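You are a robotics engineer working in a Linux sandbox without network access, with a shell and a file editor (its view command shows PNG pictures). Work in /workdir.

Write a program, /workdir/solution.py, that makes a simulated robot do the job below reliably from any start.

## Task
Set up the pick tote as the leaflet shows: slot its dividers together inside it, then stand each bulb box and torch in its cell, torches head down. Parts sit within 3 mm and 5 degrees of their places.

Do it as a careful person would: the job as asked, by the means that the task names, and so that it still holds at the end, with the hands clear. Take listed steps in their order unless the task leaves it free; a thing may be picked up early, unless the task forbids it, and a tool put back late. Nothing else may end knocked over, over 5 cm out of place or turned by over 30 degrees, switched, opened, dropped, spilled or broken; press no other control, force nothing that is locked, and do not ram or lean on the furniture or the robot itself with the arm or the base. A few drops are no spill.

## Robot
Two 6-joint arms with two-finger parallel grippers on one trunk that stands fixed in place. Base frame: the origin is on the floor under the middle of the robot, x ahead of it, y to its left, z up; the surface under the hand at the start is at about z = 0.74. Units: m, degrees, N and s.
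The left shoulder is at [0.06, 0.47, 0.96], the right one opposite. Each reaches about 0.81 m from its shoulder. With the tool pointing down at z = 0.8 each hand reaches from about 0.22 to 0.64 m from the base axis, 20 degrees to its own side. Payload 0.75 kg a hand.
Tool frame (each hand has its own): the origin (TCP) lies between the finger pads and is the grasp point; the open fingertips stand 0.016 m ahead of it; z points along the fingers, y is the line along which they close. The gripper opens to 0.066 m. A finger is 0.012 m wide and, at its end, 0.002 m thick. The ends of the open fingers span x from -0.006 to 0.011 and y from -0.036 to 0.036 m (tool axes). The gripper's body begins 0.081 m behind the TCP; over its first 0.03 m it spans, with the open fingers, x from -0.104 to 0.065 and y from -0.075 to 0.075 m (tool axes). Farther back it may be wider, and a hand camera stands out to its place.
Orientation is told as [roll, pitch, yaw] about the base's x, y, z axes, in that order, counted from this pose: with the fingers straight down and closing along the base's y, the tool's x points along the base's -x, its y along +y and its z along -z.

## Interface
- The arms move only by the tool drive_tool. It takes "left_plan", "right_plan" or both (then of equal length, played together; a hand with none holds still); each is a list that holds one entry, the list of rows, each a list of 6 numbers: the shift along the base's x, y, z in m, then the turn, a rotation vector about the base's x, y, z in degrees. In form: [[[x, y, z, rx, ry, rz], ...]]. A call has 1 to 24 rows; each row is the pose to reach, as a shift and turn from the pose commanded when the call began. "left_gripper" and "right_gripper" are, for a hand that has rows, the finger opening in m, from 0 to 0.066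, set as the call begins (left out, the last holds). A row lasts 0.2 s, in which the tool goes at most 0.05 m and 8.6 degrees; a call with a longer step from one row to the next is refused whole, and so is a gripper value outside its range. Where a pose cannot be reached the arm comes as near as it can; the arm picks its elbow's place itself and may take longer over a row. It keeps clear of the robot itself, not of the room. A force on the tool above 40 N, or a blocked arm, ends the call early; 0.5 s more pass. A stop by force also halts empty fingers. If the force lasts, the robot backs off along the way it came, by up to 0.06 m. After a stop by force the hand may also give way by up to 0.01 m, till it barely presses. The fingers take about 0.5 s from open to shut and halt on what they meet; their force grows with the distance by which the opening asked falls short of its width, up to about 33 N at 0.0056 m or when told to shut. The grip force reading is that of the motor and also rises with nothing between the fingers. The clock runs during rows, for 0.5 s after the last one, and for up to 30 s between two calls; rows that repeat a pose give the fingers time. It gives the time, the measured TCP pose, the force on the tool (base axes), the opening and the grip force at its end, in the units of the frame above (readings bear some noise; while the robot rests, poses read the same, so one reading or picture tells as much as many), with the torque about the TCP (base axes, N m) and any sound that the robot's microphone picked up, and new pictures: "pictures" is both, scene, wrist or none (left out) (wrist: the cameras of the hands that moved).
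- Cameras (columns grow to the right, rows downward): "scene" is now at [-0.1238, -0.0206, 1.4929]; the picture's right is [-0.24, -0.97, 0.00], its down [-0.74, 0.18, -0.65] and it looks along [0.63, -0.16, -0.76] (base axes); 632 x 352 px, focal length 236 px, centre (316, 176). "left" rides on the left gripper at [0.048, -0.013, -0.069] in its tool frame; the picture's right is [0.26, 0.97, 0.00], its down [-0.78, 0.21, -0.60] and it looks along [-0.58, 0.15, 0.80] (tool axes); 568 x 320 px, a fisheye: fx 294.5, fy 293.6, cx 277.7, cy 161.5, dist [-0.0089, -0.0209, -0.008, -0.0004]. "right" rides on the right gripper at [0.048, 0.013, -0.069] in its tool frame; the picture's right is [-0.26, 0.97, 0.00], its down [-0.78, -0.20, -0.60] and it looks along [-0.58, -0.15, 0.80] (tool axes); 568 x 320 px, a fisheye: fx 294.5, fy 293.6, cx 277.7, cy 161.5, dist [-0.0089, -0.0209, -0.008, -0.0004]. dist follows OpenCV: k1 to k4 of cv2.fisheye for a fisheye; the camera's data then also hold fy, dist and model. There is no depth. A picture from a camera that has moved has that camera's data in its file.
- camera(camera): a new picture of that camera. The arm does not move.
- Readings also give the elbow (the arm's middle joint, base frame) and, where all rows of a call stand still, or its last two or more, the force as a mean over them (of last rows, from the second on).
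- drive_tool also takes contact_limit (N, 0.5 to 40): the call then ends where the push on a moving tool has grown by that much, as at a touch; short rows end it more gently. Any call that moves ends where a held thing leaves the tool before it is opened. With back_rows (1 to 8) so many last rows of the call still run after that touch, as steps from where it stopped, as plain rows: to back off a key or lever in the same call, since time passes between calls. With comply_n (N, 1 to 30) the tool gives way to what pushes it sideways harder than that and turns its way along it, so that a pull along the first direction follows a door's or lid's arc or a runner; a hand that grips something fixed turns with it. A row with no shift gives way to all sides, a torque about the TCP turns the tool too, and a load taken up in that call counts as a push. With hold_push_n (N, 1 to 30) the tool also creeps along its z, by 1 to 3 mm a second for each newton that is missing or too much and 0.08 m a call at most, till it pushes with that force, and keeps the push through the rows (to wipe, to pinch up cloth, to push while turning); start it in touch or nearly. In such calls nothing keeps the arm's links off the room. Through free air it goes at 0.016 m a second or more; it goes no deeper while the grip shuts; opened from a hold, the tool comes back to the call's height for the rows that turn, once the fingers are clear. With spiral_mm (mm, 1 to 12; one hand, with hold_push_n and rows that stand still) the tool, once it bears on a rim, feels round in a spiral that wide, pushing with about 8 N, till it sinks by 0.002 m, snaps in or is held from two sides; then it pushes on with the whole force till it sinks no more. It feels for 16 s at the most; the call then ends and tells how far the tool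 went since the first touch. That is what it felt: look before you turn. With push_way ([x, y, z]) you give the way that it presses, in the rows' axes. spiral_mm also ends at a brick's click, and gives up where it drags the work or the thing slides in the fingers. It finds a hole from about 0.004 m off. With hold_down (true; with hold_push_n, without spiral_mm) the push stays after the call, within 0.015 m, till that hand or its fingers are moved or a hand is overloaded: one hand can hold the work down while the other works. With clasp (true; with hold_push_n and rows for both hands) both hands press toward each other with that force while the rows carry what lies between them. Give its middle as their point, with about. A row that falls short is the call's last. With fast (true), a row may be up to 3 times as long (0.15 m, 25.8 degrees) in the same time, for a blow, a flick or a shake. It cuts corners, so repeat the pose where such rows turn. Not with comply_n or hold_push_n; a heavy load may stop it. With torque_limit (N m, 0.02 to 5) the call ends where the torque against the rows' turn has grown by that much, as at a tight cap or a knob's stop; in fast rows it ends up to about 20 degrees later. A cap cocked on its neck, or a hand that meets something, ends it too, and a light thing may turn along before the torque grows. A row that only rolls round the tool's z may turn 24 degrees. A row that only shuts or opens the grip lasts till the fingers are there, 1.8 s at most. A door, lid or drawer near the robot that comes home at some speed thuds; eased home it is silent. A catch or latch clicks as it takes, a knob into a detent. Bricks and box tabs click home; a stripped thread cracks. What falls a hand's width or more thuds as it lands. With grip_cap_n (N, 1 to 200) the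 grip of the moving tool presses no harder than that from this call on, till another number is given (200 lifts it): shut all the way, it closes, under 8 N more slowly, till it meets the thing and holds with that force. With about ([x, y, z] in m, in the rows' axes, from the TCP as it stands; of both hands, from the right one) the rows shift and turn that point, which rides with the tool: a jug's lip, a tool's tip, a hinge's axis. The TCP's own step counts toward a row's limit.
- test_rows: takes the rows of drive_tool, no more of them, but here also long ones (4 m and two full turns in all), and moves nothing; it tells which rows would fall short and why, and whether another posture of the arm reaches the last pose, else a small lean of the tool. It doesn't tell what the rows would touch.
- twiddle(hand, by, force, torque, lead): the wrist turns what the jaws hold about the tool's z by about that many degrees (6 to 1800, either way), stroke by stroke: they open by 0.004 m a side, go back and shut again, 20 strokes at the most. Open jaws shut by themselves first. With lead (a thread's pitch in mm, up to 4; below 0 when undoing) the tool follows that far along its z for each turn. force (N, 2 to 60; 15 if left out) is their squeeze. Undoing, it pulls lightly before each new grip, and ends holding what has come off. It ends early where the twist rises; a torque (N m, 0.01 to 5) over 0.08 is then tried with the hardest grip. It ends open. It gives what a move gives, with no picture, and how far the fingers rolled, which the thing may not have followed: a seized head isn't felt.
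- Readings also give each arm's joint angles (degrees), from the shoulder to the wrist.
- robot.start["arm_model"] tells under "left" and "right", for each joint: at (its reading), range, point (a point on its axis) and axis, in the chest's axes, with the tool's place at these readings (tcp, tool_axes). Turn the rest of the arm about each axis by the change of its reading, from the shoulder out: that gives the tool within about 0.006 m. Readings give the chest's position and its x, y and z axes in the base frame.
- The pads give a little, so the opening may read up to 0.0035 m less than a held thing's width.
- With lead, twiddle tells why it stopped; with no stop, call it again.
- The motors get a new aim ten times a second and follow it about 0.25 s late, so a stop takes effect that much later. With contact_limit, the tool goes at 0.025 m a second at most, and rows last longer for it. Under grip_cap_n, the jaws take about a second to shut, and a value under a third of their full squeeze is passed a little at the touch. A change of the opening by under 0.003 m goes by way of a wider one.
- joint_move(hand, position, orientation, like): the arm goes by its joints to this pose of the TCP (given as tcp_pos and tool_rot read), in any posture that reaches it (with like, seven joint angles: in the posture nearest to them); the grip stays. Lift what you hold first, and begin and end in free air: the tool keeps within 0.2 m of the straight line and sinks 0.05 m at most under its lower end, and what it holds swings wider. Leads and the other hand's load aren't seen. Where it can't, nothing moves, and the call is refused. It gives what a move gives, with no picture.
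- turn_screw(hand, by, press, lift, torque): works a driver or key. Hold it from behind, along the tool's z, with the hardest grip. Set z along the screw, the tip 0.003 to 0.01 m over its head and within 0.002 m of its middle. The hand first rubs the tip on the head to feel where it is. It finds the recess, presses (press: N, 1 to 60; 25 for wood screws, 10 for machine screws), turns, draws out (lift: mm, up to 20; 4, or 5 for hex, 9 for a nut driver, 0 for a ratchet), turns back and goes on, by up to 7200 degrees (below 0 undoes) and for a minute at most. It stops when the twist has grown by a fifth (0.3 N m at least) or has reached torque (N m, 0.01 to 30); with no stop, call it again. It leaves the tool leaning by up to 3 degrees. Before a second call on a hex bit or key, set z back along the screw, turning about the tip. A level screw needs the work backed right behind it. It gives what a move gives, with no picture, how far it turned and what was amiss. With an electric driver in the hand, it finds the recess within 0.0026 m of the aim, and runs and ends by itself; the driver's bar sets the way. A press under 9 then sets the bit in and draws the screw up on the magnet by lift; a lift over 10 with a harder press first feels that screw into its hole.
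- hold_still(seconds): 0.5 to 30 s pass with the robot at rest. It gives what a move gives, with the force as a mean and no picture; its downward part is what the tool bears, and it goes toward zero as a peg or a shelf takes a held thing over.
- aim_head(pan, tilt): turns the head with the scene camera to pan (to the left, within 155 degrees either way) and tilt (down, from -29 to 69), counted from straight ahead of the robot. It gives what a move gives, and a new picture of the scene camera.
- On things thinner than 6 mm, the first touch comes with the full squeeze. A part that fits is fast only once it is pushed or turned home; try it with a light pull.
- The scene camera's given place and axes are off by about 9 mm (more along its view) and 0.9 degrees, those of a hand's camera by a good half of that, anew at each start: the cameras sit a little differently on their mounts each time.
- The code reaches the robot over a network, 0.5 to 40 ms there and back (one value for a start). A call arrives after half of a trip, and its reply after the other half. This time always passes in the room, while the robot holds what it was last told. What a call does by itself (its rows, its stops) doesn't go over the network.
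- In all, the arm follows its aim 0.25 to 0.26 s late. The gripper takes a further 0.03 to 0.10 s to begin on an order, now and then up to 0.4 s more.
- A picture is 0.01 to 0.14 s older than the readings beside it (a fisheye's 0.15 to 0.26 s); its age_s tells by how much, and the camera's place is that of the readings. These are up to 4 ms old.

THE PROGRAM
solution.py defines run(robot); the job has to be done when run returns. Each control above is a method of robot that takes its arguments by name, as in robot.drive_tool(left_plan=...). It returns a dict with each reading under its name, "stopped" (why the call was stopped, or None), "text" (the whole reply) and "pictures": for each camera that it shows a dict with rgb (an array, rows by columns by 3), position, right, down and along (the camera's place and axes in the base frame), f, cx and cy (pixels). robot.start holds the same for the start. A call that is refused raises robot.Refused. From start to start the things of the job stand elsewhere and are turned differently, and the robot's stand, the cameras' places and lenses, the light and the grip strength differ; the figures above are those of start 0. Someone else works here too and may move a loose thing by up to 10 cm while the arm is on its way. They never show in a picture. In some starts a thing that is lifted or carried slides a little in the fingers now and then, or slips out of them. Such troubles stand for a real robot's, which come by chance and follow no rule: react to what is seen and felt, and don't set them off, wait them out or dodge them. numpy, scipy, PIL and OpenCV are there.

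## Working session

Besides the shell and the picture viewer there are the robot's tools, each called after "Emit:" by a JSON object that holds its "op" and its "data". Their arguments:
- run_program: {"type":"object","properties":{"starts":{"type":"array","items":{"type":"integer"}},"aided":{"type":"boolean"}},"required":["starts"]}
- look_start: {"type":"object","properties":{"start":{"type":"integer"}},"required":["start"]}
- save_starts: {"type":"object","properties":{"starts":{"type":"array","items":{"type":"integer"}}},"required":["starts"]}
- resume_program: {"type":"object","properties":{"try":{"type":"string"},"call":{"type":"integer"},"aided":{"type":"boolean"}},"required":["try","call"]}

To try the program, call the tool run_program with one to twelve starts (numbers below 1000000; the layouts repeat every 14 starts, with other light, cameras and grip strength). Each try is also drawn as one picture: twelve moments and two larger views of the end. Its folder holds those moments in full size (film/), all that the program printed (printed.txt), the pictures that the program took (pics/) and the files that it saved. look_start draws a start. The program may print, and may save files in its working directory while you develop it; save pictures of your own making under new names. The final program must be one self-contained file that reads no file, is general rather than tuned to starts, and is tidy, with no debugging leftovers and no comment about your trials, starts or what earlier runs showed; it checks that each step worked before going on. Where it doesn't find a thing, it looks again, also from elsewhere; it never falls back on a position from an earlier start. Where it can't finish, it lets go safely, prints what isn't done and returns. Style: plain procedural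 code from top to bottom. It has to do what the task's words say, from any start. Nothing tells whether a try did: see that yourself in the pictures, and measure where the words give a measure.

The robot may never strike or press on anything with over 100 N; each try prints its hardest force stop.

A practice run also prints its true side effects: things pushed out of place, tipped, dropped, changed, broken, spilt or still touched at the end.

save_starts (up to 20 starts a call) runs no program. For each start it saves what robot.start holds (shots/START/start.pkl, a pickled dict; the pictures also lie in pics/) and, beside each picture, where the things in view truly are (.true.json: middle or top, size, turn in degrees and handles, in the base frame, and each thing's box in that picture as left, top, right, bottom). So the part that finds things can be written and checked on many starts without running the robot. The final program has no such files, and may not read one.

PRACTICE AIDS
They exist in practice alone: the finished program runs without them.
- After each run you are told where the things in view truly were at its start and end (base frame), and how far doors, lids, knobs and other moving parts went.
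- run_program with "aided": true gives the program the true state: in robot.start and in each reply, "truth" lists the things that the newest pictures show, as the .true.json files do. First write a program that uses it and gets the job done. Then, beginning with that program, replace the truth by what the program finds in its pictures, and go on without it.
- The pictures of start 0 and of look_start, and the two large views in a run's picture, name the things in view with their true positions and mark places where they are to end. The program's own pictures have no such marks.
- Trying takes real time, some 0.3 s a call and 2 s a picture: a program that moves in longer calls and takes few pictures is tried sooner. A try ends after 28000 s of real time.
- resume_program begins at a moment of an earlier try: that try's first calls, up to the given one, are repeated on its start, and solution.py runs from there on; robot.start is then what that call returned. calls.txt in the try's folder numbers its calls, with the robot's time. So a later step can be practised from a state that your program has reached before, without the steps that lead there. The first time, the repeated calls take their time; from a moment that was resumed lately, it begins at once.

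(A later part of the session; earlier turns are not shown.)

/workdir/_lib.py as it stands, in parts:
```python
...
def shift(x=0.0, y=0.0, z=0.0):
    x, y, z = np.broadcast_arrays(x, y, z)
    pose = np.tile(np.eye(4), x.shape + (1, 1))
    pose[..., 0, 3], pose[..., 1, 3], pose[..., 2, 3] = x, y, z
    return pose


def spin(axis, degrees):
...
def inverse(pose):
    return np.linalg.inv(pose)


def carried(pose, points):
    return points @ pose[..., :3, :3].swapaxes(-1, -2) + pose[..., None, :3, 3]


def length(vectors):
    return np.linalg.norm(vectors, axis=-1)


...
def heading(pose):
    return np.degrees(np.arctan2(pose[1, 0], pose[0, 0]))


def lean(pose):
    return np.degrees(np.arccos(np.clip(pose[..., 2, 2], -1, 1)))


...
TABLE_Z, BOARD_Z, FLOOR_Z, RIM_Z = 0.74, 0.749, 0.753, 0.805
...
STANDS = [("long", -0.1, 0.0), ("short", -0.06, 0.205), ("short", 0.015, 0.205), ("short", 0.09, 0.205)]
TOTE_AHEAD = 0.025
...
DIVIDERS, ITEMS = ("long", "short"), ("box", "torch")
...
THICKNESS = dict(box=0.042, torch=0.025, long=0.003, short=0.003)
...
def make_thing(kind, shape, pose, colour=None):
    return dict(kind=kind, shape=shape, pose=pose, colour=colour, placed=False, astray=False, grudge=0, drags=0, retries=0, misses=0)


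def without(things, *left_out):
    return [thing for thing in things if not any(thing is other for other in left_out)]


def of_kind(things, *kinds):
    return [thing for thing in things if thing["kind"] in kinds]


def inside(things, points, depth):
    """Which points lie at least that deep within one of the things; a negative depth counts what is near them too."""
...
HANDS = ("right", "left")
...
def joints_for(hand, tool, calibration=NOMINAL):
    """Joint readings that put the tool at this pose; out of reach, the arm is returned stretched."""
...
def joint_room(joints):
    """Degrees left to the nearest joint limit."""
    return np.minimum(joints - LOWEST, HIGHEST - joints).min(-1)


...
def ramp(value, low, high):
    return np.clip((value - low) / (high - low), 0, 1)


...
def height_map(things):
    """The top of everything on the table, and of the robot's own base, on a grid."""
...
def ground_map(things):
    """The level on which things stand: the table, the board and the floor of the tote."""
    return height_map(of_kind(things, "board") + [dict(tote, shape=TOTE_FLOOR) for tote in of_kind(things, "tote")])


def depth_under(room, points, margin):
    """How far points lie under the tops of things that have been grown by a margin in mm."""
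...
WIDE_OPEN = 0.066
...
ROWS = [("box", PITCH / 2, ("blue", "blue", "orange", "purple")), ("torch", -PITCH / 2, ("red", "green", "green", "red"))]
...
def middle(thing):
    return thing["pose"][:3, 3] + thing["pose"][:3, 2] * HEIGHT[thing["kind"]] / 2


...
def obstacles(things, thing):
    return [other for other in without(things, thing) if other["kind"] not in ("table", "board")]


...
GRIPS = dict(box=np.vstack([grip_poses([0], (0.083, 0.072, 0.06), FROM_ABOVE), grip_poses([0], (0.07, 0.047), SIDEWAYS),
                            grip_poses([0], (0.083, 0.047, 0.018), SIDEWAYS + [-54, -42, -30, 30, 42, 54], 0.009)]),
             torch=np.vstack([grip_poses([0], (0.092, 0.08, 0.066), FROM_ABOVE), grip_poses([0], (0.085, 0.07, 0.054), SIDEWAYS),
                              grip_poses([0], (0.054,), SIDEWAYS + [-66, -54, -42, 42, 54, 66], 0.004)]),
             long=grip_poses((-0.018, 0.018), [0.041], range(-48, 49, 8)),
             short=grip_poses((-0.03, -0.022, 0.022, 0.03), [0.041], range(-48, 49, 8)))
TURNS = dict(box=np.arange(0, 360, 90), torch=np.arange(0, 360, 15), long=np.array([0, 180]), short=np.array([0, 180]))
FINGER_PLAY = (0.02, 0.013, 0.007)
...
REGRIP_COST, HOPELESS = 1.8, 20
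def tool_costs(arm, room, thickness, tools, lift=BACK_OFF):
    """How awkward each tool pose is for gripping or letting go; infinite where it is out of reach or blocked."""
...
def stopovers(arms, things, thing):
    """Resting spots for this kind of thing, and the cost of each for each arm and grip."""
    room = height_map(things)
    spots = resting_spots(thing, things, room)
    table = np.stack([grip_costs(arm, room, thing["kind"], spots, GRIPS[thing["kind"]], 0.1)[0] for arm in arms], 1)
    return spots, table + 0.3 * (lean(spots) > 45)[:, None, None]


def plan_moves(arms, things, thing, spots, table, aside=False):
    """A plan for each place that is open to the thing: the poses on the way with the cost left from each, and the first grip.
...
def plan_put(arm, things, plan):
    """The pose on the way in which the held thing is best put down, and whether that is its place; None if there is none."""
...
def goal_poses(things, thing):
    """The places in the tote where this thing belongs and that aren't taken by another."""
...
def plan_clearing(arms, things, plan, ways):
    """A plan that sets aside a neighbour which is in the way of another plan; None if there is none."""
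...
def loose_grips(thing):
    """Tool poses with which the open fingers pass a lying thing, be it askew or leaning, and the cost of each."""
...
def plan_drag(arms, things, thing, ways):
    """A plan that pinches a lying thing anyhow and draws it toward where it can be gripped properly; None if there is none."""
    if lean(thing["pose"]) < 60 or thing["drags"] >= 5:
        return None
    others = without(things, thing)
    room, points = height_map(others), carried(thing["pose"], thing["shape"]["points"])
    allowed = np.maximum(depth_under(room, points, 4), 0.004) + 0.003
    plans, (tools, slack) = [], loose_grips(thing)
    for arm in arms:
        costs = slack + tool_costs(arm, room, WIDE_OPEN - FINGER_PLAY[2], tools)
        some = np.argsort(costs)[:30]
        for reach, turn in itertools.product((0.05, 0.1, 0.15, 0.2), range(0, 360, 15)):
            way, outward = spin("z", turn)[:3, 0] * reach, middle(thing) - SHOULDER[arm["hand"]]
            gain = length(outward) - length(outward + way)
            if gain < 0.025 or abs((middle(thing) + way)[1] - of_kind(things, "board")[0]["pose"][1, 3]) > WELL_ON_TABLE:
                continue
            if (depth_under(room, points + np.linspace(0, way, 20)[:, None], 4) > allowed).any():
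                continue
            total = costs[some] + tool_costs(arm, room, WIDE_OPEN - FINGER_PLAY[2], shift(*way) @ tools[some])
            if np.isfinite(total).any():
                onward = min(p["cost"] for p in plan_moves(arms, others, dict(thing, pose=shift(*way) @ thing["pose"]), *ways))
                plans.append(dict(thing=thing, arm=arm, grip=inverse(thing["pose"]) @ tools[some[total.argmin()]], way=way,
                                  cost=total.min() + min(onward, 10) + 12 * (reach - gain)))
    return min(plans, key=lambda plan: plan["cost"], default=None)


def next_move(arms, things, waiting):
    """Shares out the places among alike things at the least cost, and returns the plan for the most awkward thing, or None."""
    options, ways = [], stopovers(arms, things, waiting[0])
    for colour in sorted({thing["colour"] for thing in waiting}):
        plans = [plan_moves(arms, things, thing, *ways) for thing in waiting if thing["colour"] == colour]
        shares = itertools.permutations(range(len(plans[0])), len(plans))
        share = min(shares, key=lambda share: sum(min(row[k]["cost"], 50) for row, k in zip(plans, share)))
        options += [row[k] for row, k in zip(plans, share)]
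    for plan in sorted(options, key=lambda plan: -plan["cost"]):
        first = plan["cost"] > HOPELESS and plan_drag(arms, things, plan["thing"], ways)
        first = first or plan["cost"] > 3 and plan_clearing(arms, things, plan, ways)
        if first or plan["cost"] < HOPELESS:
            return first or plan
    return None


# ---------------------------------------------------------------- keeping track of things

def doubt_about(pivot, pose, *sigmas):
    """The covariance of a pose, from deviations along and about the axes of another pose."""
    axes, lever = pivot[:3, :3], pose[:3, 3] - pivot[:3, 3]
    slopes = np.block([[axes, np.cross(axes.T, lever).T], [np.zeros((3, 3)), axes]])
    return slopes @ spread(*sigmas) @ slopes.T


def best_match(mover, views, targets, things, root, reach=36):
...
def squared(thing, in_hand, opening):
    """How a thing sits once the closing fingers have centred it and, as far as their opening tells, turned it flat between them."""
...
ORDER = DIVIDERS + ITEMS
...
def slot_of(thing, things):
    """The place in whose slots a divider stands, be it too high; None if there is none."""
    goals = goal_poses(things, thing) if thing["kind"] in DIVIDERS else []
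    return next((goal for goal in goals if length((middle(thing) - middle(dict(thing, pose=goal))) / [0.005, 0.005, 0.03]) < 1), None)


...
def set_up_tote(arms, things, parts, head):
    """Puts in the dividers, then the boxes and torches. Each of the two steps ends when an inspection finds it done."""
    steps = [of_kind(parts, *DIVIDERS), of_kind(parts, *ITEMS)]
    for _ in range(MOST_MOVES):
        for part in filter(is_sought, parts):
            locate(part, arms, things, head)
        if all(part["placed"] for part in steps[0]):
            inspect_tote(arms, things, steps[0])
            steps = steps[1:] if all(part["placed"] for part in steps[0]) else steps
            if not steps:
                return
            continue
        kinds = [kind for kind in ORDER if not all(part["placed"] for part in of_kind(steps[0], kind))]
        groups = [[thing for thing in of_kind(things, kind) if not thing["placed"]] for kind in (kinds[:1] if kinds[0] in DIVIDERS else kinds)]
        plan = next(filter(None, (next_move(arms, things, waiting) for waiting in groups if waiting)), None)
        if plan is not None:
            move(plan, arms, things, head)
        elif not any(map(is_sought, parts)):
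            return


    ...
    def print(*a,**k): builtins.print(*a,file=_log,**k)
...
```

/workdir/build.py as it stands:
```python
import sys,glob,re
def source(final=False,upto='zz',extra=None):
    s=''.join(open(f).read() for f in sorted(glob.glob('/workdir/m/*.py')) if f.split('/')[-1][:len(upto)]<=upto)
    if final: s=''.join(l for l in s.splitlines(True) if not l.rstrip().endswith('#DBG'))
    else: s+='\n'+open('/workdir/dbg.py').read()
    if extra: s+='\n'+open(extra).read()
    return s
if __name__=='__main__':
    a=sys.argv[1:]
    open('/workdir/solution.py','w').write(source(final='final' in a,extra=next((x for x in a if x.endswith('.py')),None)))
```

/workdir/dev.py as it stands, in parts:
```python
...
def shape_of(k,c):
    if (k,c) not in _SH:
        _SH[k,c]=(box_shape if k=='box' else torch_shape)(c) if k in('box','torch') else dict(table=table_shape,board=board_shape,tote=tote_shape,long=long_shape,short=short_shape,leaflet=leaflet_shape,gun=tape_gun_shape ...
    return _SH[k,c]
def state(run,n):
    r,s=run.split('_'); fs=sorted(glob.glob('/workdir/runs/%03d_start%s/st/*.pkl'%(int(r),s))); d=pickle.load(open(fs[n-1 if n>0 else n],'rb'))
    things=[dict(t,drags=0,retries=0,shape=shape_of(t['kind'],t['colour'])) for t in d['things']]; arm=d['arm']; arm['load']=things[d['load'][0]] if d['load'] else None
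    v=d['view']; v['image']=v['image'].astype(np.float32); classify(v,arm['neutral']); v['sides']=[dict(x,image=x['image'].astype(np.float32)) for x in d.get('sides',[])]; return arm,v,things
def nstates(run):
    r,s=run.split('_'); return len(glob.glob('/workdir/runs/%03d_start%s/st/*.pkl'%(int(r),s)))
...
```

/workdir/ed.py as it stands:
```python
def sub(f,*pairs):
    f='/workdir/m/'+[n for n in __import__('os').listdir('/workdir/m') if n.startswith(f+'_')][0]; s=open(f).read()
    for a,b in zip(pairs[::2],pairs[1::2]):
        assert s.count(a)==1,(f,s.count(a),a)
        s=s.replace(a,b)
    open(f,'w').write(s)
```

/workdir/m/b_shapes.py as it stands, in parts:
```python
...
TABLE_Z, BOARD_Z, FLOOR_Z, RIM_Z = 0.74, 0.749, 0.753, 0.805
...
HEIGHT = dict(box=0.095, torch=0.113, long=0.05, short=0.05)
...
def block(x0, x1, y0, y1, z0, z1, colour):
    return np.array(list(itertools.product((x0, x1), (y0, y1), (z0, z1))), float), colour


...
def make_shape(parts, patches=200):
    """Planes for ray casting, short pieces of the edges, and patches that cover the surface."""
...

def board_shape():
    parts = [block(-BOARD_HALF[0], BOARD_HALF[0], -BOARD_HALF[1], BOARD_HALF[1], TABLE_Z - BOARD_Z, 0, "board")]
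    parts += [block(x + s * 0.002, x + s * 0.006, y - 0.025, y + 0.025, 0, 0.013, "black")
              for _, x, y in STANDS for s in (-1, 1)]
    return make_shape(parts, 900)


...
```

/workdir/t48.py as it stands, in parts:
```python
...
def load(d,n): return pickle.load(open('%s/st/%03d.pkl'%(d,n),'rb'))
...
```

```bash
cd /workdir && cat > t61.py <<'E'
from dev import *
# mixed layouts: t61.py first last
runs={}
for d in sorted(glob.glob('runs/019_*')+glob.glob('runs/02[013]_*')): runs[int(d.split('start')[1])%14]=d[6:8]+'_'+d.split('start')[1]
if not os.path.exists('view/lay.pkl'):
    lay={}
    for k,r in runs.items():
        T=state(r,1)[2]; lay[k]=[(t['kind'],t['colour'],inverse(T[1]['pose'])@t['pose']) for t in T[7:]],T[1]['pose']
    pickle.dump(lay,open('view/lay.pkl','wb'))
lay=pickle.load(open('view/lay.pkl','rb'))
def mixed(seed):
    R=np.random.default_rng(seed); B=shift(R.choice([.393,.443,.493],p=[.36,.52,.12]),R.choice([-.18,-.13,-.08,-.03,.02,.07],p=[.08,.2,.22,.27,.15,.08]),BOARD_Z)
    K=[make_thing(k,shape_of(k,None),p,c) for k,p,c in [('table',B,None),('board',B,None),('tote',B@shift(TOTE_AHEAD),None)]+[(k,B@shift(x,y),'yellow' if k=='long' else 'white') for k,x,y in STANDS]]
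    own=R.choice(list(lay)); K+=[make_thing(k,shape_of(k,c),B@P,c) for k,c,P in lay[own][0] if k not in ITEMS]
    for kind,_,cols in ROWS:
        for c in cols:
            while True:
                src=own if R.random()<0.4 else R.choice(list(lay)); opts=[P for k,_,P in lay[src][0] if k==kind]; P=B@opts[R.integers(len(opts))]
                t=make_thing(kind,shape_of(kind,c),P,c); m=middle(t); odd=3<lean(P)<(86 if kind=='box' else 90)
                if odd and src!=own: continue
                if not odd:
                    j=shift(*m)@shift(*R.normal(0,.012,2))@spin('z',R.uniform(0,360) if lean(P)<3 else R.normal(0,20))@shift(*-m); t['pose']=j@P
                    g=ground_map(K); low=lambda P:depth_under(g,carried(P,t['shape']['corners']),0).max()
                    if abs(low(t['pose'])-low(P))>0.002: continue
                pts=carried(t['pose'],t['shape']['points'])
                if inside([o for o in obstacles(K,None) if not(odd and o['kind']=='leaflet')],pts,-0.004 if lean(P)>3 else -0.012).any(): continue
                if lean(P)<3 and any(length((middle(o)-middle(t))[:2])<0.075 for o in of_kind(K,*ITEMS) if lean(o['pose'])<3): continue
                K.append(t); break
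    log=pickle.load(open('runs/011_start%d/log.pkl'%R.choice([14,15,16,17,18,20,21,22,23,24,25]),'rb'))
    return K,[log[h] for h in HANDS]
def simulate(K,arms,stop=None):
    out=[]; n=0
    for _ in range(45):
        kinds=[k for k in ORDER if not all(t['placed'] for t in of_kind(K,k))]
        if not kinds: break
        groups=[[t for t in of_kind(K,k) if not t['placed']] for k in (kinds[:1] if kinds[0] in DIVIDERS else kinds)]
        p=next(filter(None,(next_move(arms,K,w) for w in groups if w)),None); n+=1
        if p is None: out.append('!!STUCK '+' '.join('%s%s l%d h%d'%(t['colour'],middle(t),lean(t['pose']),np.degrees(np.arctan2(*t['pose'][1::-1,2]))) for w in groups for t in w)); break
        th=p['thing']
        if th['kind']!=kinds[0] and p['way'] is None and p['values'][0]==0: out.append('?ORDER')
        if p['way'] is not None: out.append('drag %.1f'%p['cost']); th['pose']=shift(*p['way'])@th['pose']; th['drags']+=1; continue
        a=dict(p['arm'],load=th,in_hand=squared(th,inverse(p['grip']),0)); r=plan_put(a,K,p)
        if r is None: out.append('!!NOPUT'); break
        if p['cost']>6: out.append('%s %.1f'%(th['colour'],p['cost']))
        th['pose'],th['placed']=r[:2]
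    else: out.append('!!LOOP')
    return n,out
if __name__=='__main__':
    for seed in (range(int(sys.argv[1]),int(sys.argv[2])) if len(sys.argv)==3 else map(int,sys.argv[2:])):
        K,arms=mixed(seed); t=time.time(); n,out=simulate(K,arms)
        print(seed,K[1]['pose'][:2,3],'%.0fs'%(time.time()-t),n,' | '.join(out),flush=True)
E
export OMP_NUM_THREADS=1; python3 t61.py 0 1; (timeout 560 python3 t61.py 1 40 > o1.txt 2>&1 &) ; sleep 3; timeout 540 python3 t61.py 40 80 > o2.txt 2>&1; sleep 2; cat o1.txt o2.txt | cut -c1-220
```

```text
0 [ 0.44 -0.13] 45s 15 
Still running in the background as job /tmp/bash_jobs.1000/bb20a40e8584 (pid 372).
```

```bash
cd /workdir; cat o1.txt o2.txt | cut -c1-220
```

```text
1 [0.44 0.07] 36s 12 
2 [ 0.39 -0.08] 48s 14 
3 [ 0.39 -0.13] 43s 14 
4 [ 0.49 -0.03] 47s 16 
5 [0.44 0.02] 34s 13 
6 [ 0.44 -0.08] 36s 15 
7 [0.44 0.02] 44s 14 
8 [0.39 0.07] 36s 13 
9 [ 0.44 -0.08] 38s 14 
10 [ 0.49 -0.13] 31s 14 
11 [ 0.39 -0.08] 37s 12 
12 [0.39 0.07] 37s 12 
13 [0.44 0.02] 46s 15 
40 [ 0.44 -0.03] 51s 15 
41 [ 0.49 -0.03] 151s 45 !!LOOP
42 [ 0.44 -0.08] 41s 17 
43 [ 0.44 -0.18] 35s 13 
44 [ 0.39 -0.13] 34s 12 
45 [ 0.44 -0.03] 36s 14 
46 [ 0.49 -0.18] 33s 17 blue 7.3
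47 [ 0.44 -0.03] 34s 13 
48 [ 0.44 -0.03] 43s 15 
49 [ 0.44 -0.03] 46s 15 
```

```bash
cd /workdir && export OMP_NUM_THREADS=1 && (nohup python3 t61.py 100 200 > o1.txt 2>&1 &) ; sleep 5; cat > t62.py <<'E'
from t61 import *
K,arms=mixed(int(sys.argv[1]))
for t in K[7:]: print(t['kind'],t['colour'],(middle(t) if t['kind'] in ITEMS else t['pose'][:3,3]).round(3),'lean %d'%lean(t['pose']),'axis %d'%np.degrees(np.arctan2(*t['pose'][1::-1,2])),'yaw %d'%heading(t['pose']))
for _ in range(int(sys.argv[2])):
    kinds=[k for k in ORDER if not all(t['placed'] for t in of_kind(K,k))]
    if not kinds: break
    groups=[[t for t in of_kind(K,k) if not t['placed']] for k in (kinds[:1] if kinds[0] in DIVIDERS else kinds)]
    p=next(filter(None,(next_move(arms,K,w) for w in groups if w)),None)
    if p is None: print('STUCK'); break
    th=p['thing']
    if p['way'] is not None: print('drag',th['colour'],p['way'],p['cost']); th['pose']=shift(*p['way'])@th['pose']; th['drags']+=1; continue
    a=dict(p['arm'],load=th,in_hand=squared(th,inverse(p['grip']),0)); r=plan_put(a,K,p)
    print(th['kind'],th['colour'],a['hand'],'%.1f'%p['cost'],'aside' if p['values'][0] else '',middle(th),'->',r[0][:3,3],'lean %d'%lean(r[0]),r[1],r[2],len(p['poses']),'%.1f'%p['values'][r[2]])
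    th['pose'],th['placed']=r[:2]
E
python3 t62.py 41 20
```

```text
leaflet None [0.72 0.1  0.74] lean 0 axis 162 yaw -1
gun blue [ 0.71 -0.55  0.74] lean 0 axis -173 yaw 2
feeder None [0.62 0.52 0.74] lean 0 axis -84 yaw 0
box blue [0.44 0.31 0.8 ] lean 0 axis -67 yaw 133
box blue [ 0.69 -0.09  0.79] lean 40 axis 21 yaw 20
box orange [0.51 0.47 0.76] lean 89 axis 62 yaw -12
box purple [0.64 0.13 0.8 ] lean 0 axis -178 yaw 3
torch red [ 0.4  -0.41  0.81] lean 0 axis 85 yaw 122
torch green [ 0.42 -0.52  0.76] lean 91 axis -65 yaw -158
torch green [ 0.68 -0.16  0.8 ] lean 0 axis 160 yaw 93
torch red [ 0.67 -0.3   0.8 ] lean 0 axis 54 yaw 140
long yellow right 0.6  [ 0.39 -0.03  0.77] -> [ 0.52 -0.03  0.75] lean 0 True 0 2 0.0
short white left 2.4  [0.43 0.17 0.77] -> [ 0.39 -0.03  0.75] lean 0 False 1 3 2.2
box blue left 2.7 aside [0.44 0.31 0.8 ] -> [0.39 0.08 0.75] lean 0 False 1 182 2.7
box blue left 2.7 aside [0.39 0.08 0.8 ] -> [0.43 0.24 0.75] lean 0 False 3 199 2.7
box blue left 2.7 aside [0.43 0.24 0.8 ] -> [0.39 0.08 0.75] lean 0 False 1 190 2.7
box blue left 2.7 aside [0.39 0.08 0.8 ] -> [0.43 0.24 0.75] lean 0 False 3 199 2.7
box blue left 2.7 aside [0.43 0.24 0.8 ] -> [0.39 0.08 0.75] lean 0 False 1 190 2.7
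box blue left 2.7 aside [0.39 0.08 0.8 ] -> [0.43 0.24 0.75] lean 0 False 3 199 2.7
box blue left 2.7 aside [0.43 0.24 0.8 ] -> [0.39 0.08 0.75] lean 0 False 1 190 2.7
box blue left 2.7 aside [0.39 0.08 0.8 ] -> [0.43 0.24 0.75] lean 0 False 3 199 2.7
box blue left 2.7 aside [0.43 0.24 0.8 ] -> [0.39 0.08 0.75] lean 0 False 1 190 2.7
box blue left 2.7 aside [0.39 0.08 0.8 ] -> [0.43 0.24 0.75] lean 0 False 3 199 2.7
box blue left 2.7 aside [0.43 0.24 0.8 ] -> [0.39 0.08 0.75] lean 0 False 1 190 2.7
box blue left 2.7 aside [0.39 0.08 0.8 ] -> [0.43 0.24 0.75] lean 0 False 3 199 2.7
box blue left 2.7 aside [0.43 0.24 0.8 ] -> [0.39 0.08 0.75] lean 0 False 1 190 2.7
box blue left 2.7 aside [0.39 0.08 0.8 ] -> [0.43 0.24 0.75] lean 0 False 3 199 2.7
box blue left 2.7 aside [0.43 0.24 0.8 ] -> [0.39 0.08 0.75] lean 0 False 1 190 2.7
box blue left 2.7 aside [0.39 0.08 0.8 ] -> [0.43 0.24 0.75] lean 0 False 3 199 2.7
box blue left 2.7 aside [0.43 0.24 0.8 ] -> [0.39 0.08 0.75] lean 0 False 1 190 2.7
box blue left 2.7 aside [0.39 0.08 0.8 ] -> [0.43 0.24 0.75] lean 0 False 3 199 2.7
```

```bash
cd /workdir && python3 - <<'E'
from ed import sub
sub('i','def plan_moves(arms, things, thing, spots, table, aside=False):','def plan_moves(arms, things, thing, spots, table, away_from=None):',
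'The last resort is to put it back. With aside, the plans only lead to a resting spot.','The last resort is to put it back. With away_from, the plans only lead to a resting spot, far from that point if they can.',
'''    plans = []
    for goal in goal_poses(things, thing):
''','''    plans, aside = [], away_from is not None
    for goal in goal_poses(things, thing):
''',
'''            detour = (table + values[:, None, None]).min(0, initial=np.inf)
            onward = np.minimum(direct, detour)
        total = pick_costs + (detour if aside else onward)
''','''            onward = np.minimum(direct, (table + values[:, None, None]).min(0, initial=np.inf))
        if aside:
            values = values + 6 * ramp(length(spots[:, :3, 3] - away_from), NEAR, NEAR / 2)
            onward = (table + values[:, None, None]).min(0, initial=np.inf)
        total = pick_costs + onward
''',
'choice=(hand, grip), way=None, poses','choice=(hand, grip), way=None, aside=aside, poses',
'''        if not other["placed"] and length(middle(other) - middle(thing)) < 0.2:''','''        if not other["placed"] and other["asides"] < 3 and length(middle(other) - middle(thing)) < NEAR:''',
'*stopovers(arms, things, other), aside=True)[0]','*stopovers(arms, things, other), away_from=middle(thing))[0]',
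'BACK_OFF = 0.06\n','BACK_OFF, NEAR = 0.06, 0.2\n')
sub('b','drags=0, retries=0, misses=0)','drags=0, asides=0, retries=0, misses=0)')
sub('k','''    slot = slot_of(thing, things)
''','''    slot = slot_of(thing, things)
    thing["asides"] += plan["aside"] and not trouble
''')
E
sed -i "s/th\['pose'\],th\['placed'\]=r\[:2\]/th['pose'],th['placed']=r[:2]; th['asides']+=p['aside']/" t61.py t62.py; sed -i 's/dict(t,drags=0,retries=0,/dict(t,drags=0,retries=0,asides=0,misses=0,/' dev.py; OMP_NUM_THREADS=1 python3 t62.py 41 25 | tail -n +12; cat o1.txt | grep -c .;  grep '!!\|?' o1.txt
```

```text
long yellow right 0.6  [ 0.39 -0.03  0.77] -> [ 0.52 -0.03  0.75] lean 0 True 0 2 0.0
short white left 2.4  [0.43 0.17 0.77] -> [ 0.39 -0.03  0.75] lean 0 False 1 3 2.2
box blue left 2.7 aside [0.44 0.31 0.8 ] -> [0.39 0.42 0.74] lean 0 False 12 182 2.7
box purple left 3.6 aside [0.64 0.13 0.8 ] -> [ 0.39 -0.16  0.75] lean 0 False 35 190 2.1
short white left 1.1  [0.58 0.17 0.77] -> [0.52 0.03 0.75] lean 0 True 0 3 0.0
short white right 0.1  [ 0.39 -0.03  0.77] -> [ 0.52 -0.09  0.75] lean 0 True 0 4 0.0
short white left 3.9  [0.51 0.17 0.77] -> [ 0.39 -0.03  0.75] lean 0 False 1 5 3.8
short white right 2.0  [ 0.39 -0.03  0.77] -> [ 0.52 -0.03  0.75] lean 0 True 0 5 0.0
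box orange left 3.8  [0.51 0.47 0.76] -> [0.39 0.13 0.77] lean 90 False 158 189 3.5
box orange right 1.4  [0.39 0.08 0.77] -> [ 0.55 -0.06  0.75] lean 0 True 0 194 0.0
box blue left 0.9  [0.39 0.42 0.79] -> [0.55 0.06 0.75] lean 0 True 0 199 0.0
box purple right 0.7  [ 0.39 -0.16  0.8 ] -> [ 0.55 -0.12  0.75] lean 0 True 0 219 0.0
torch green right 1.4  [ 0.68 -0.16  0.8 ] -> [ 0.49 -0.06  0.75] lean 0 True 0 177 0.0
torch green right 1.3  [ 0.42 -0.52  0.76] -> [ 0.49 -0.    0.75] lean 0 True 0 177 0.0
torch red right 1.4  [ 0.67 -0.3   0.8 ] -> [0.49 0.06 0.75] lean 0 True 0 197 0.0
torch red right 0.1  [ 0.4  -0.41  0.81] -> [ 0.49 -0.12  0.75] lean 0 True 0 198 0.0
STUCK
3
```

```bash
cd /workdir && pkill -f t61.py; export OMP_NUM_THREADS=1; (nohup python3 t61.py 100 200 > o1.txt 2>&1 &) ; sleep 5; cat > t63.py <<'E'
from t61 import *
K,arms=mixed(int(sys.argv[1])); th=K[int(sys.argv[2])]; K=[t for t in K if t['kind'] not in ITEMS+DIVIDERS or t is th]
print(th['pose']); room=height_map(without(K,th)); ways=stopovers(arms,K,th)
print([p['cost'] for p in plan_moves(arms,K,th,*ways)])
for arm in arms:
    G=(th['pose']@spin('z',TURNS[th['kind']]))[:,None]@GRIPS[th['kind']]; G=G.reshape(-1,4,4); G=G[G[:,2,2]<-0.17]
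    j=joints_for(arm['hand'],G,arm['calibration']); ok=joint_room(j)>0
    print(arm['hand'],'reachable',ok.sum(),'finite',np.isfinite(tool_costs(arm,room,THICKNESS[th['kind']],G)).sum())
    tools,slack=loose_grips(th); c=slack+tool_costs(arm,room,WIDE_OPEN-FINGER_PLAY[2],tools); print('  loose',len(tools),(joint_room(joints_for(arm['hand'],tools,arm['calibration']))>0).sum(),np.isfinite(c).sum(),c.min())
E
python3 t63.py 41 11
```

```text
[[ 0.71 -0.36  0.61  0.66]
 [ 0.27  0.93  0.24 -0.1 ]
 [-0.65 -0.01  0.76  0.75]
 [ 0.    0.    0.    1.  ]]
[np.float64(inf), np.float64(inf)]
right reachable 5 finite 0
  loose 10682 474 4 6.177261816937036
left reachable 0 finite 0
  loose 10682 0 0 inf
```

```bash
cd /workdir && export OMP_NUM_THREADS=1; (nohup python3 t61.py 200 300 > o2.txt 2>&1 &) ; sleep 575; cat o1.txt o2.txt | wc -l
```

```text
24
```

```bash
sleep 578; cd /workdir; cat o1.txt o2.txt | wc -l
```

```text
47
```

```bash
sleep 578; cd /workdir; cat o1.txt o2.txt | wc -l
```

```text
72
```

```bash
sleep 570; cd /workdir; cat o1.txt o2.txt | wc -l; cat o1.txt o2.txt | awk 'NF>6' | cut -c1-200
```

```text
100
100 [ 0.44 -0.03] 46s 14 green 6.1
101 [ 0.49 -0.08] 69s 18 drag 12.6
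110 [ 0.49 -0.03] 42s 18 drag 13.1
119 [ 0.49 -0.03] 117s 18 purple 6.4 | drag 9.2 | ?ORDER | ?ORDER | ?ORDER | ?ORDER | ?ORDER | !!STUCK blue[ 0.69 -0.08  0.79] l40 h21
131 [ 0.44 -0.03] 57s 16 blue 6.7
137 [ 0.44 -0.13] 41s 16 orange 7.6
140 [ 0.44 -0.03] 48s 16 !!STUCK green[ 0.66 -0.03  0.77] l77 h0
143 [0.44 0.07] 52s 14 ?ORDER | ?ORDER | ?ORDER | ?ORDER | !!STUCK orange[0.64 0.01 0.76] l89 h-23
201 [ 0.49 -0.03] 66s 13 ?ORDER | ?ORDER | ?ORDER | ?ORDER | !!STUCK blue[0.71 0.05 0.76] l89 h-82
203 [ 0.44 -0.08] 53s 17 drag 10.5
205 [ 0.49 -0.13] 3s 5 !!STUCK white[0.58 0.07 0.77] l0 h0
208 [ 0.49 -0.03] 66s 19 !!STUCK green[ 0.71 -0.03  0.77] l77 h0
215 [ 0.49 -0.18] 1s 4 !!STUCK white[0.58 0.02 0.77] l0 h0
216 [ 0.49 -0.03] 67s 17 drag 11.0
227 [ 0.44 -0.08] 63s 15 orange 7.5
229 [0.49 0.02] 68s 18 blue 6.7
243 [0.44 0.02] 39s 13 !!STUCK red[0.66 0.02 0.77] l77 h0
247 [ 0.44 -0.03] 56s 17 drag 11.6
249 [0.49 0.07] 53s 14 !!STUCK green[0.71 0.07 0.77] l77 h0
```

```bash
cd /workdir && pkill -f t61.py; cat o1.txt o2.txt | wc -l; cat o1.txt o2.txt | grep '!!' | cut -c1-30 | tr '\n' ';'; echo; export OMP_NUM_THREADS=1; cat > t63.py <<'E'
from t61 import *
for a in sys.argv[1:]:
    seed,x,y=a.split(','); K,arms=mixed(int(seed)); th=min(of_kind(K,*ORDER),key=lambda t:length(middle(t)[:2]-[float(x),float(y)])); K=[t for t in K if t['kind'] not in ITEMS+DIVIDERS or t is th]
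    room=height_map(without(K,th)); ways=stopovers(arms,K,th); out=[]
    for arm in arms:
        G=(th['pose']@spin('z',TURNS[th['kind']]))[:,None]@GRIPS[th['kind']]; G=G.reshape(-1,4,4); G=G[G[:,2,2]<-0.17]
        j=joints_for(arm['hand'],G,arm['calibration']); ok=joint_room(j)>0
        out.append('%s reach %d fin %d'%(arm['hand'],ok.sum(),np.isfinite(tool_costs(arm,room,THICKNESS[th['kind']],G)).sum()))
        if th['kind'] in ITEMS:
            tools,slack=loose_grips(th); c=slack+tool_costs(arm,room,WIDE_OPEN-FINGER_PLAY[2],tools); out.append('loose %d %d %.1f'%((joint_room(joints_for(arm['hand'],tools,arm['calibration']))>0).sum(),np.isfinite(c).sum(),c.min()))
    d=th['kind'] in ITEMS and plan_drag(arms,K,th,ways)
    print(seed,th['kind'],middle(th),'l%d'%lean(th['pose']),'cost %.1f'%min(p['cost'] for p in plan_moves(arms,K,th,*ways)),'drag',d and round(d['cost'],1),'|',' '.join(out),flush=True)
E
python3 t63.py 119,.69,-.08 140,.66,-.03 143,.64,.01 201,.71,.05 205,.58,.07 208,.71,-.03 215,.58,.02 243,.66,.02 249,.71,.07
```

```text
135
119 [ 0.49 -0.03] 117s 18 purp;140 [ 0.44 -0.03] 48s 16 !!STU;143 [0.44 0.07] 52s 14 ?ORDER ;201 [ 0.49 -0.03] 66s 13 ?ORDE;205 [ 0.49 -0.13] 3s 5 !!STUCK;208 [ 0.49 -0.03] 66s 19 !!STU;215 [ 0.49 -0.18] 1s 4 !!STUCK;243 [0.44 0.02] 39s 13 !!STUCK;249 [0.49 0.07] 53s 14 !!STUCK;
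119 box [ 0.69 -0.08  0.79] l40 cost 6.9 drag None | right reach 15 fin 1 loose 842 17 5.0 left reach 0 fin 0 loose 0 0 inf
140 torch [ 0.66 -0.03  0.77] l77 cost 6.9 drag 9.1 | right reach 13 fin 2 loose 1063 45 3.2 left reach 0 fin 0 loose 0 0 inf
143 box [0.64 0.01 0.76] l89 cost 6.7 drag None | right reach 0 fin 0 loose 0 0 inf left reach 6 fin 1 loose 397 1 4.5
201 box [0.71 0.05 0.76] l89 cost inf drag None | right reach 0 fin 0 loose 0 0 inf left reach 0 fin 0 loose 0 0 inf
205 short [0.58 0.07 0.77] l0 cost inf drag False | right reach 0 fin 0 left reach 0 fin 0
208 torch [ 0.71 -0.03  0.77] l77 cost inf drag None | right reach 0 fin 0 loose 0 0 inf left reach 0 fin 0 loose 0 0 inf
215 short [0.58 0.02 0.77] l0 cost inf drag False | right reach 0 fin 0 left reach 0 fin 0
243 torch [0.66 0.02 0.77] l77 cost inf drag 13.8 | right reach 0 fin 0 loose 0 0 inf left reach 0 fin 0 loose 415 2 6.9
249 torch [0.71 0.07 0.77] l77 cost inf drag None | right reach 0 fin 0 loose 0 0 inf left reach 0 fin 0 loose 331 0 inf
```

```bash
cd /workdir && grep -c plan_fetching m/*.py | grep -v ':0'; python3 - <<'E'
from ed import sub
sub('i','''    """A plan that pinches a lying thing anyhow and draws it toward where it can be gripped properly; None if there is none."""
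    if lean(thing["pose"]) < 60 or''','''    """A plan that pinches a lying or leaning thing anyhow and draws it toward where it can be gripped; None if there is none."""
    if lean(thing["pose"]) < 10 or''',
'''def next_move(''','''def plan_fetching(arms, things):
    """A plan that brings out a torch from behind the tote, if the boxes would bar the way to it later; None if there is none."""
    tote = of_kind(things, "tote")[0]
    filled = without(things, *of_kind(things, *ITEMS)) + [make_thing("boxes", BOX_ROW, tote["pose"])]
    for torch in of_kind(things, "torch"):
        ahead, sideways, _ = middle(torch) - tote["pose"][:3, 3]
        if ahead > 0.1 and abs(sideways) < 0.25 and torch["asides"] < 3:
            ways = stopovers(arms, things, torch)
            if min(plan["cost"] for plan in plan_moves(arms, filled, torch, *ways)) > HOPELESS:
                plan = plan_moves(arms, things, torch, *ways, away_from=middle(torch))[0]
                plan = plan if plan["cost"] < HOPELESS else plan_drag(arms, things, torch, ways) or plan_clearing(arms, things, plan, ways)
                if plan:
                    return plan
    return None


def plan_group(''',
'''            return first or plan
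    return None
''','''            return first or plan
    return None


def next_move(arms, things, kinds):
    """The plan to carry out next, while things of these kinds are not in their places; None if there is none."""
    plan = plan_fetching(arms, things) if kinds[0] == "box" else None
    for kind in kinds[:1] if kinds[0] in DIVIDERS else kinds:
        waiting = [thing for thing in of_kind(things, kind) if not thing["placed"]]
        if plan is None and waiting:
            plan = plan_group(arms, things, waiting)
    return plan
''')
sub('b','''

def board_shape''','''
BOX_ROW = make_shape([block(0.007, 0.05, -0.107, 0.107, 0, FLOOR_Z - BOARD_Z + HEIGHT["box"], "blue")])


def board_shape''')
sub('k','''        kinds = [kind for kind in ORDER if not all(part["placed"] for part in of_kind(steps[0], kind))]
        groups = [[thing for thing in of_kind(things, kind) if not thing["placed"]] for kind in (kinds[:1] if kinds[0] in DIVIDERS else kinds)]
        plan = next(filter(None, (next_move(arms, things, waiting) for waiting in groups if waiting)), None)
''','''        plan = next_move(arms, things, [kind for kind in ORDER if not all(part["placed"] for part in of_kind(steps[0], kind))])
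''')
for f in ('t61.py','t62.py'):
    s=open(f).read().replace("next(filter(None,(next_move(arms,K,w) for w in groups if w)),None)","next_move(arms,K,kinds)")
    s=s.replace("        if p['cost']>6:","        if p['aside']: out.append('aside '+th['colour'])\n        if p['cost']>6:"); open(f,'w').write(s)
E
sed -n '/^TOTE_FLOOR/,+5p' m/b_shapes.py; python3 build.py final && python3 lint.py; export OMP_NUM_THREADS=1; python3 -c "import dev"; (python3 t61.py x 119 140 143 > o1.txt 2>&1 &); sleep 4; python3 t61.py x 243 41 100 > o2.txt 2>&1; sleep 45; cat o1.txt o2.txt
```

```text
TOTE_FLOOR = make_shape([block(-0.0557, 0.0557, -0.1128, 0.1128, 0, FLOOR_Z - BOARD_Z, "tote")])

BOX_ROW = make_shape([block(0.007, 0.05, -0.107, 0.107, 0, FLOOR_Z - BOARD_Z + HEIGHT["box"], "blue")])


def board_shape():
unused globals ['run']
dups set()
longest [(153, 1830), (143, 945), (143, 247), (142, 1308), (139, 1638), (139, 1555), (139, 1482), (138, 1656)]
119 [ 0.49 -0.03] 106s 25 aside purple | purple 6.4 | aside red | aside red | drag 11.7 | drag 5.6 | aside green | aside green | drag 5.7 | drag 1.9 | aside orange | aside purple
140 [ 0.44 -0.03] 51s 18 aside red | aside green | green 6.9
243 [0.44 0.02] 77s 13 !!STUCK red[0.66 0.02 0.77] l77 h0
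41 [ 0.49 -0.03] 50s 20 aside blue | aside purple | aside green | drag 14.3
100 [ 0.44 -0.03] 46s 14 green 6.1
```

```bash
cd /workdir; cat o1.txt | tail -1; export OMP_NUM_THREADS=1; cat > t64.py <<'E'
from t61 import *
for k in map(int,sys.argv[1:]):
    if k not in runs: print(k,'no state'); continue
    K=state(runs[k],1)[2]; arms=[]
    for n in range(1,nstates(runs[k])):
        a=state(runs[k],n)[0]
        if a['hand'] not in [x['hand'] for x in arms]: arms.append(dict(a,load=None))
        if len(arms)==2: break
    arms.sort(key=lambda a:a['hand']!='right'); t=time.time(); n,out=simulate(K,arms); print(k,runs[k],'%.0fs'%(time.time()-t),n,' | '.join(out),flush=True)
E
(timeout 520 python3 t64.py 0 1 2 3 4 5 6 > o1.txt 2>&1 &); sleep 4; timeout 520 python3 t64.py 7 8 9 10 11 12 13 > o2.txt 2>&1; sleep 20; cat o1.txt o2.txt
```

```text
143 [0.44 0.07] 83s 14 ?ORDER | ?ORDER | ?ORDER | ?ORDER | !!STUCK orange[0.64 0.01 0.76] l89 h-23
0 23_98 58s 14 
Traceback (most recent call last):
  File "/workdir/t64.py", line 6, in <module>
    a=state(runs[k],n)[0]
      ~~~~~^^^^^^^^^^^
  File "/workdir/dev.py", line 54, in state
    things=[dict(t,drags=0,retries=0,asides=0,misses=0,shape=shape_of(t['kind'],t['colour'])) for t in d['things']]; arm=d['arm']; arm['load']=things[d['load'][0]] if d['load'] else None
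                                                             ~~~~~~~~^^^^^^^^^^^^^^^^^^^^^^^
  File "/workdir/dev.py", line 50, in shape_of
    _SH[k,c]=(box_shape if k=='box' else torch_shape)(c) if k in('box','torch') else dict(table=table_shape,board=board_shape,tote=tote_shape,long=long_shape,short=short_shape,leaflet=leaflet_shape,gun=tape_gun_shape,feeder=feeder_shape)[k]()
                                                                                     ~~~~~~~~~~~~~~~~~~~~~~~~~~~~~~~~~~~~~~~~~~~~~~~~~~~~~~~~~~~~~~~~~~~~~~~~~~~~~~~~~~~~~~~~~~~~~~~~~~~~~~~~~~~~~~~~~~~~~~~~~~~~~~~~~~~~~~~~~~~~~~~~~~~~~~~~^^^
KeyError: 'obstacle'
7 21_77 65s 16 
8 21_78 81s 14 
9 23_93 83s 15 
10 21_80 65s 13 
11 23_95 67s 13 
12 23_96 34s 14 
13 23_97 71s 14 
```

```bash
cd /workdir && export OMP_NUM_THREADS=1; sed -i 's/feeder=feeder_shape)\[k\]()/feeder=feeder_shape,obstacle=short_shape)[k]()/' dev.py; (timeout 400 python3 t64.py 1 2 3 > o1.txt 2>&1 &); sleep 4; timeout 400 python3 t64.py 4 5 6 > o2.txt 2>&1; while pgrep -f "t64.py 1" >/dev/null; do sleep 3; done; cat o1.txt o2.txt; python3 build.py final && python3 lint.py && python3 -c "import solution" && grep -n "DBG\|dbg\|truth" solution.py; sed -n '/^def next_move/,/^# ----/p;/^def move(/,$p' solution.py
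```

```text
1 23_99 63s 13 
2 23_100 55s 13 
3 23_101 44s 15 
4 21_74 79s 14 
5 21_75 50s 13 
6 20_76 70s 16 drag 12.8 | blue 6.0
unused globals ['run']
dups set()
longest [(153, 1830), (143, 945), (143, 247), (142, 1308), (139, 1638), (139, 1555), (139, 1482), (138, 1656)]
def next_move(arms, things, kinds):
    """The plan to carry out next, while things of these kinds are not in their places; None if there is none."""
    plan = plan_fetching(arms, things) if kinds[0] == "box" else None
    for kind in kinds[:1] if kinds[0] in DIVIDERS else kinds:
        waiting = [thing for thing in of_kind(things, kind) if not thing["placed"]]
        if plan is None and waiting:
            plan = plan_group(arms, things, waiting)
    return plan


# ---------------------------------------------------------------- keeping track of things
def move(plan, arms, things, head):
    """Carries out a plan, and checks where the thing has come to rest."""
    arm, thing = plan["arm"], plan["thing"]
    make_way(arms, arm, things)
    trouble = reach_for(plan, things, head)
    if plan["way"] is not None:
        thing["drags"] += 1
        if not trouble:
            drag(plan)
        return
    slot = slot_of(thing, things)
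    thing["asides"] += plan["aside"] and not trouble
    trouble = trouble or (pick(plan, things) or set_down(plan, things, head) if slot is None else push_home(plan, things, slot))
    empty_hand(arm, things)
    if thing["placed"] and not is_home(thing, things, 0.65):
        trouble, thing["placed"] = trouble or "it is off the middle of its place", False
        thing["retries"] += thing["kind"] in ITEMS
    if trouble:
        print(f"The {name_of(thing)}: {trouble}.")
        thing["grudge"] = thing["grudge"] + np.zeros((len(arms), len(GRIPS[thing["kind"]])))
        thing["grudge"][plan["choice"]] += 0.7


def inspect_tote(arms, things, parts):
    """Looks at the tote from several sides, and marks those of the parts that are not in their places."""
    tote, views = of_kind(things, "tote")[0], []
    for y in (0.04, -0.04, 0.0):
        before = tote["pose"]
        new = look_at(arms, things, carried(tote["pose"], np.array([[0, y, 0.09]]))[0], views, 0.25)
        views = [dict(view, pose=tote["pose"] @ inverse(before) @ view["pose"]) for view in views] + new
    for part in parts:
        part["astray"] = not find_again(part, views, things)
        part["placed"] = not part["astray"] and is_home(part, things, 0.76)


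def is_sought(part):
    return part["astray"] and part["misses"] < MOST_MISSES


def set_up_tote(arms, things, parts, head):
    """Puts in the dividers, then the boxes and torches. Each of the two steps ends when an inspection finds it done."""
    steps = [of_kind(parts, *DIVIDERS), of_kind(parts, *ITEMS)]
    for _ in range(MOST_MOVES):
        for part in filter(is_sought, parts):
            locate(part, arms, things, head)
        if all(part["placed"] for part in steps[0]):
            inspect_tote(arms, things, steps[0])
            steps = steps[1:] if all(part["placed"] for part in steps[0]) else steps
            if not steps:
                return
            continue
        plan = next_move(arms, things, [kind for kind in ORDER if not all(part["placed"] for part in of_kind(steps[0], kind))])
        if plan is not None:
            move(plan, arms, things, head)
        elif not any(map(is_sought, parts)):
            return


def run(robot):
    arms = [make_arm(robot, hand) for hand in HANDS]
    for arm, other in zip(arms, arms[::-1]):
        arm["other"] = other
        take_aim(arm, PARKED.astype(float))
    scene = survey(arms)
    if scene is None:
        print("Nothing is done: the kit was not found, or the arms could not be calibrated against it.")
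        return
    things, views = scene
    items = make_items()
    find_items(items, views, things)
    parts = of_kind(things, *DIVIDERS) + items
    try:
        set_up_tote(arms, things, parts, views[0])
    except robot.Refused as refusal:
        print("The robot refused a move:", refusal)
    for arm in arms:
        empty_hand(arm, things)
        park(arm, things)
    undone = [name_of(part) for part in parts if not part["placed"] or misfit(part, things) > 1]
    print("Not in place: " + ", ".join(undone) + "." if undone else "The tote is set up.")
```

```bash
cd /workdir && python3 - <<'E'
from ed import sub
sub('b','"tote")])\n\nBOX_ROW','"tote")])\nBOX_ROW')
E
python3 build.py final && python3 lint.py && cp solution.py solution_024.py && rm -rf m_024 && cp -r m m_024
```

```text
unused globals ['run']
dups set()
longest [(153, 1829), (143, 944), (143, 246), (142, 1307), (139, 1637), (139, 1554), (139, 1481), (138, 1655)]
```

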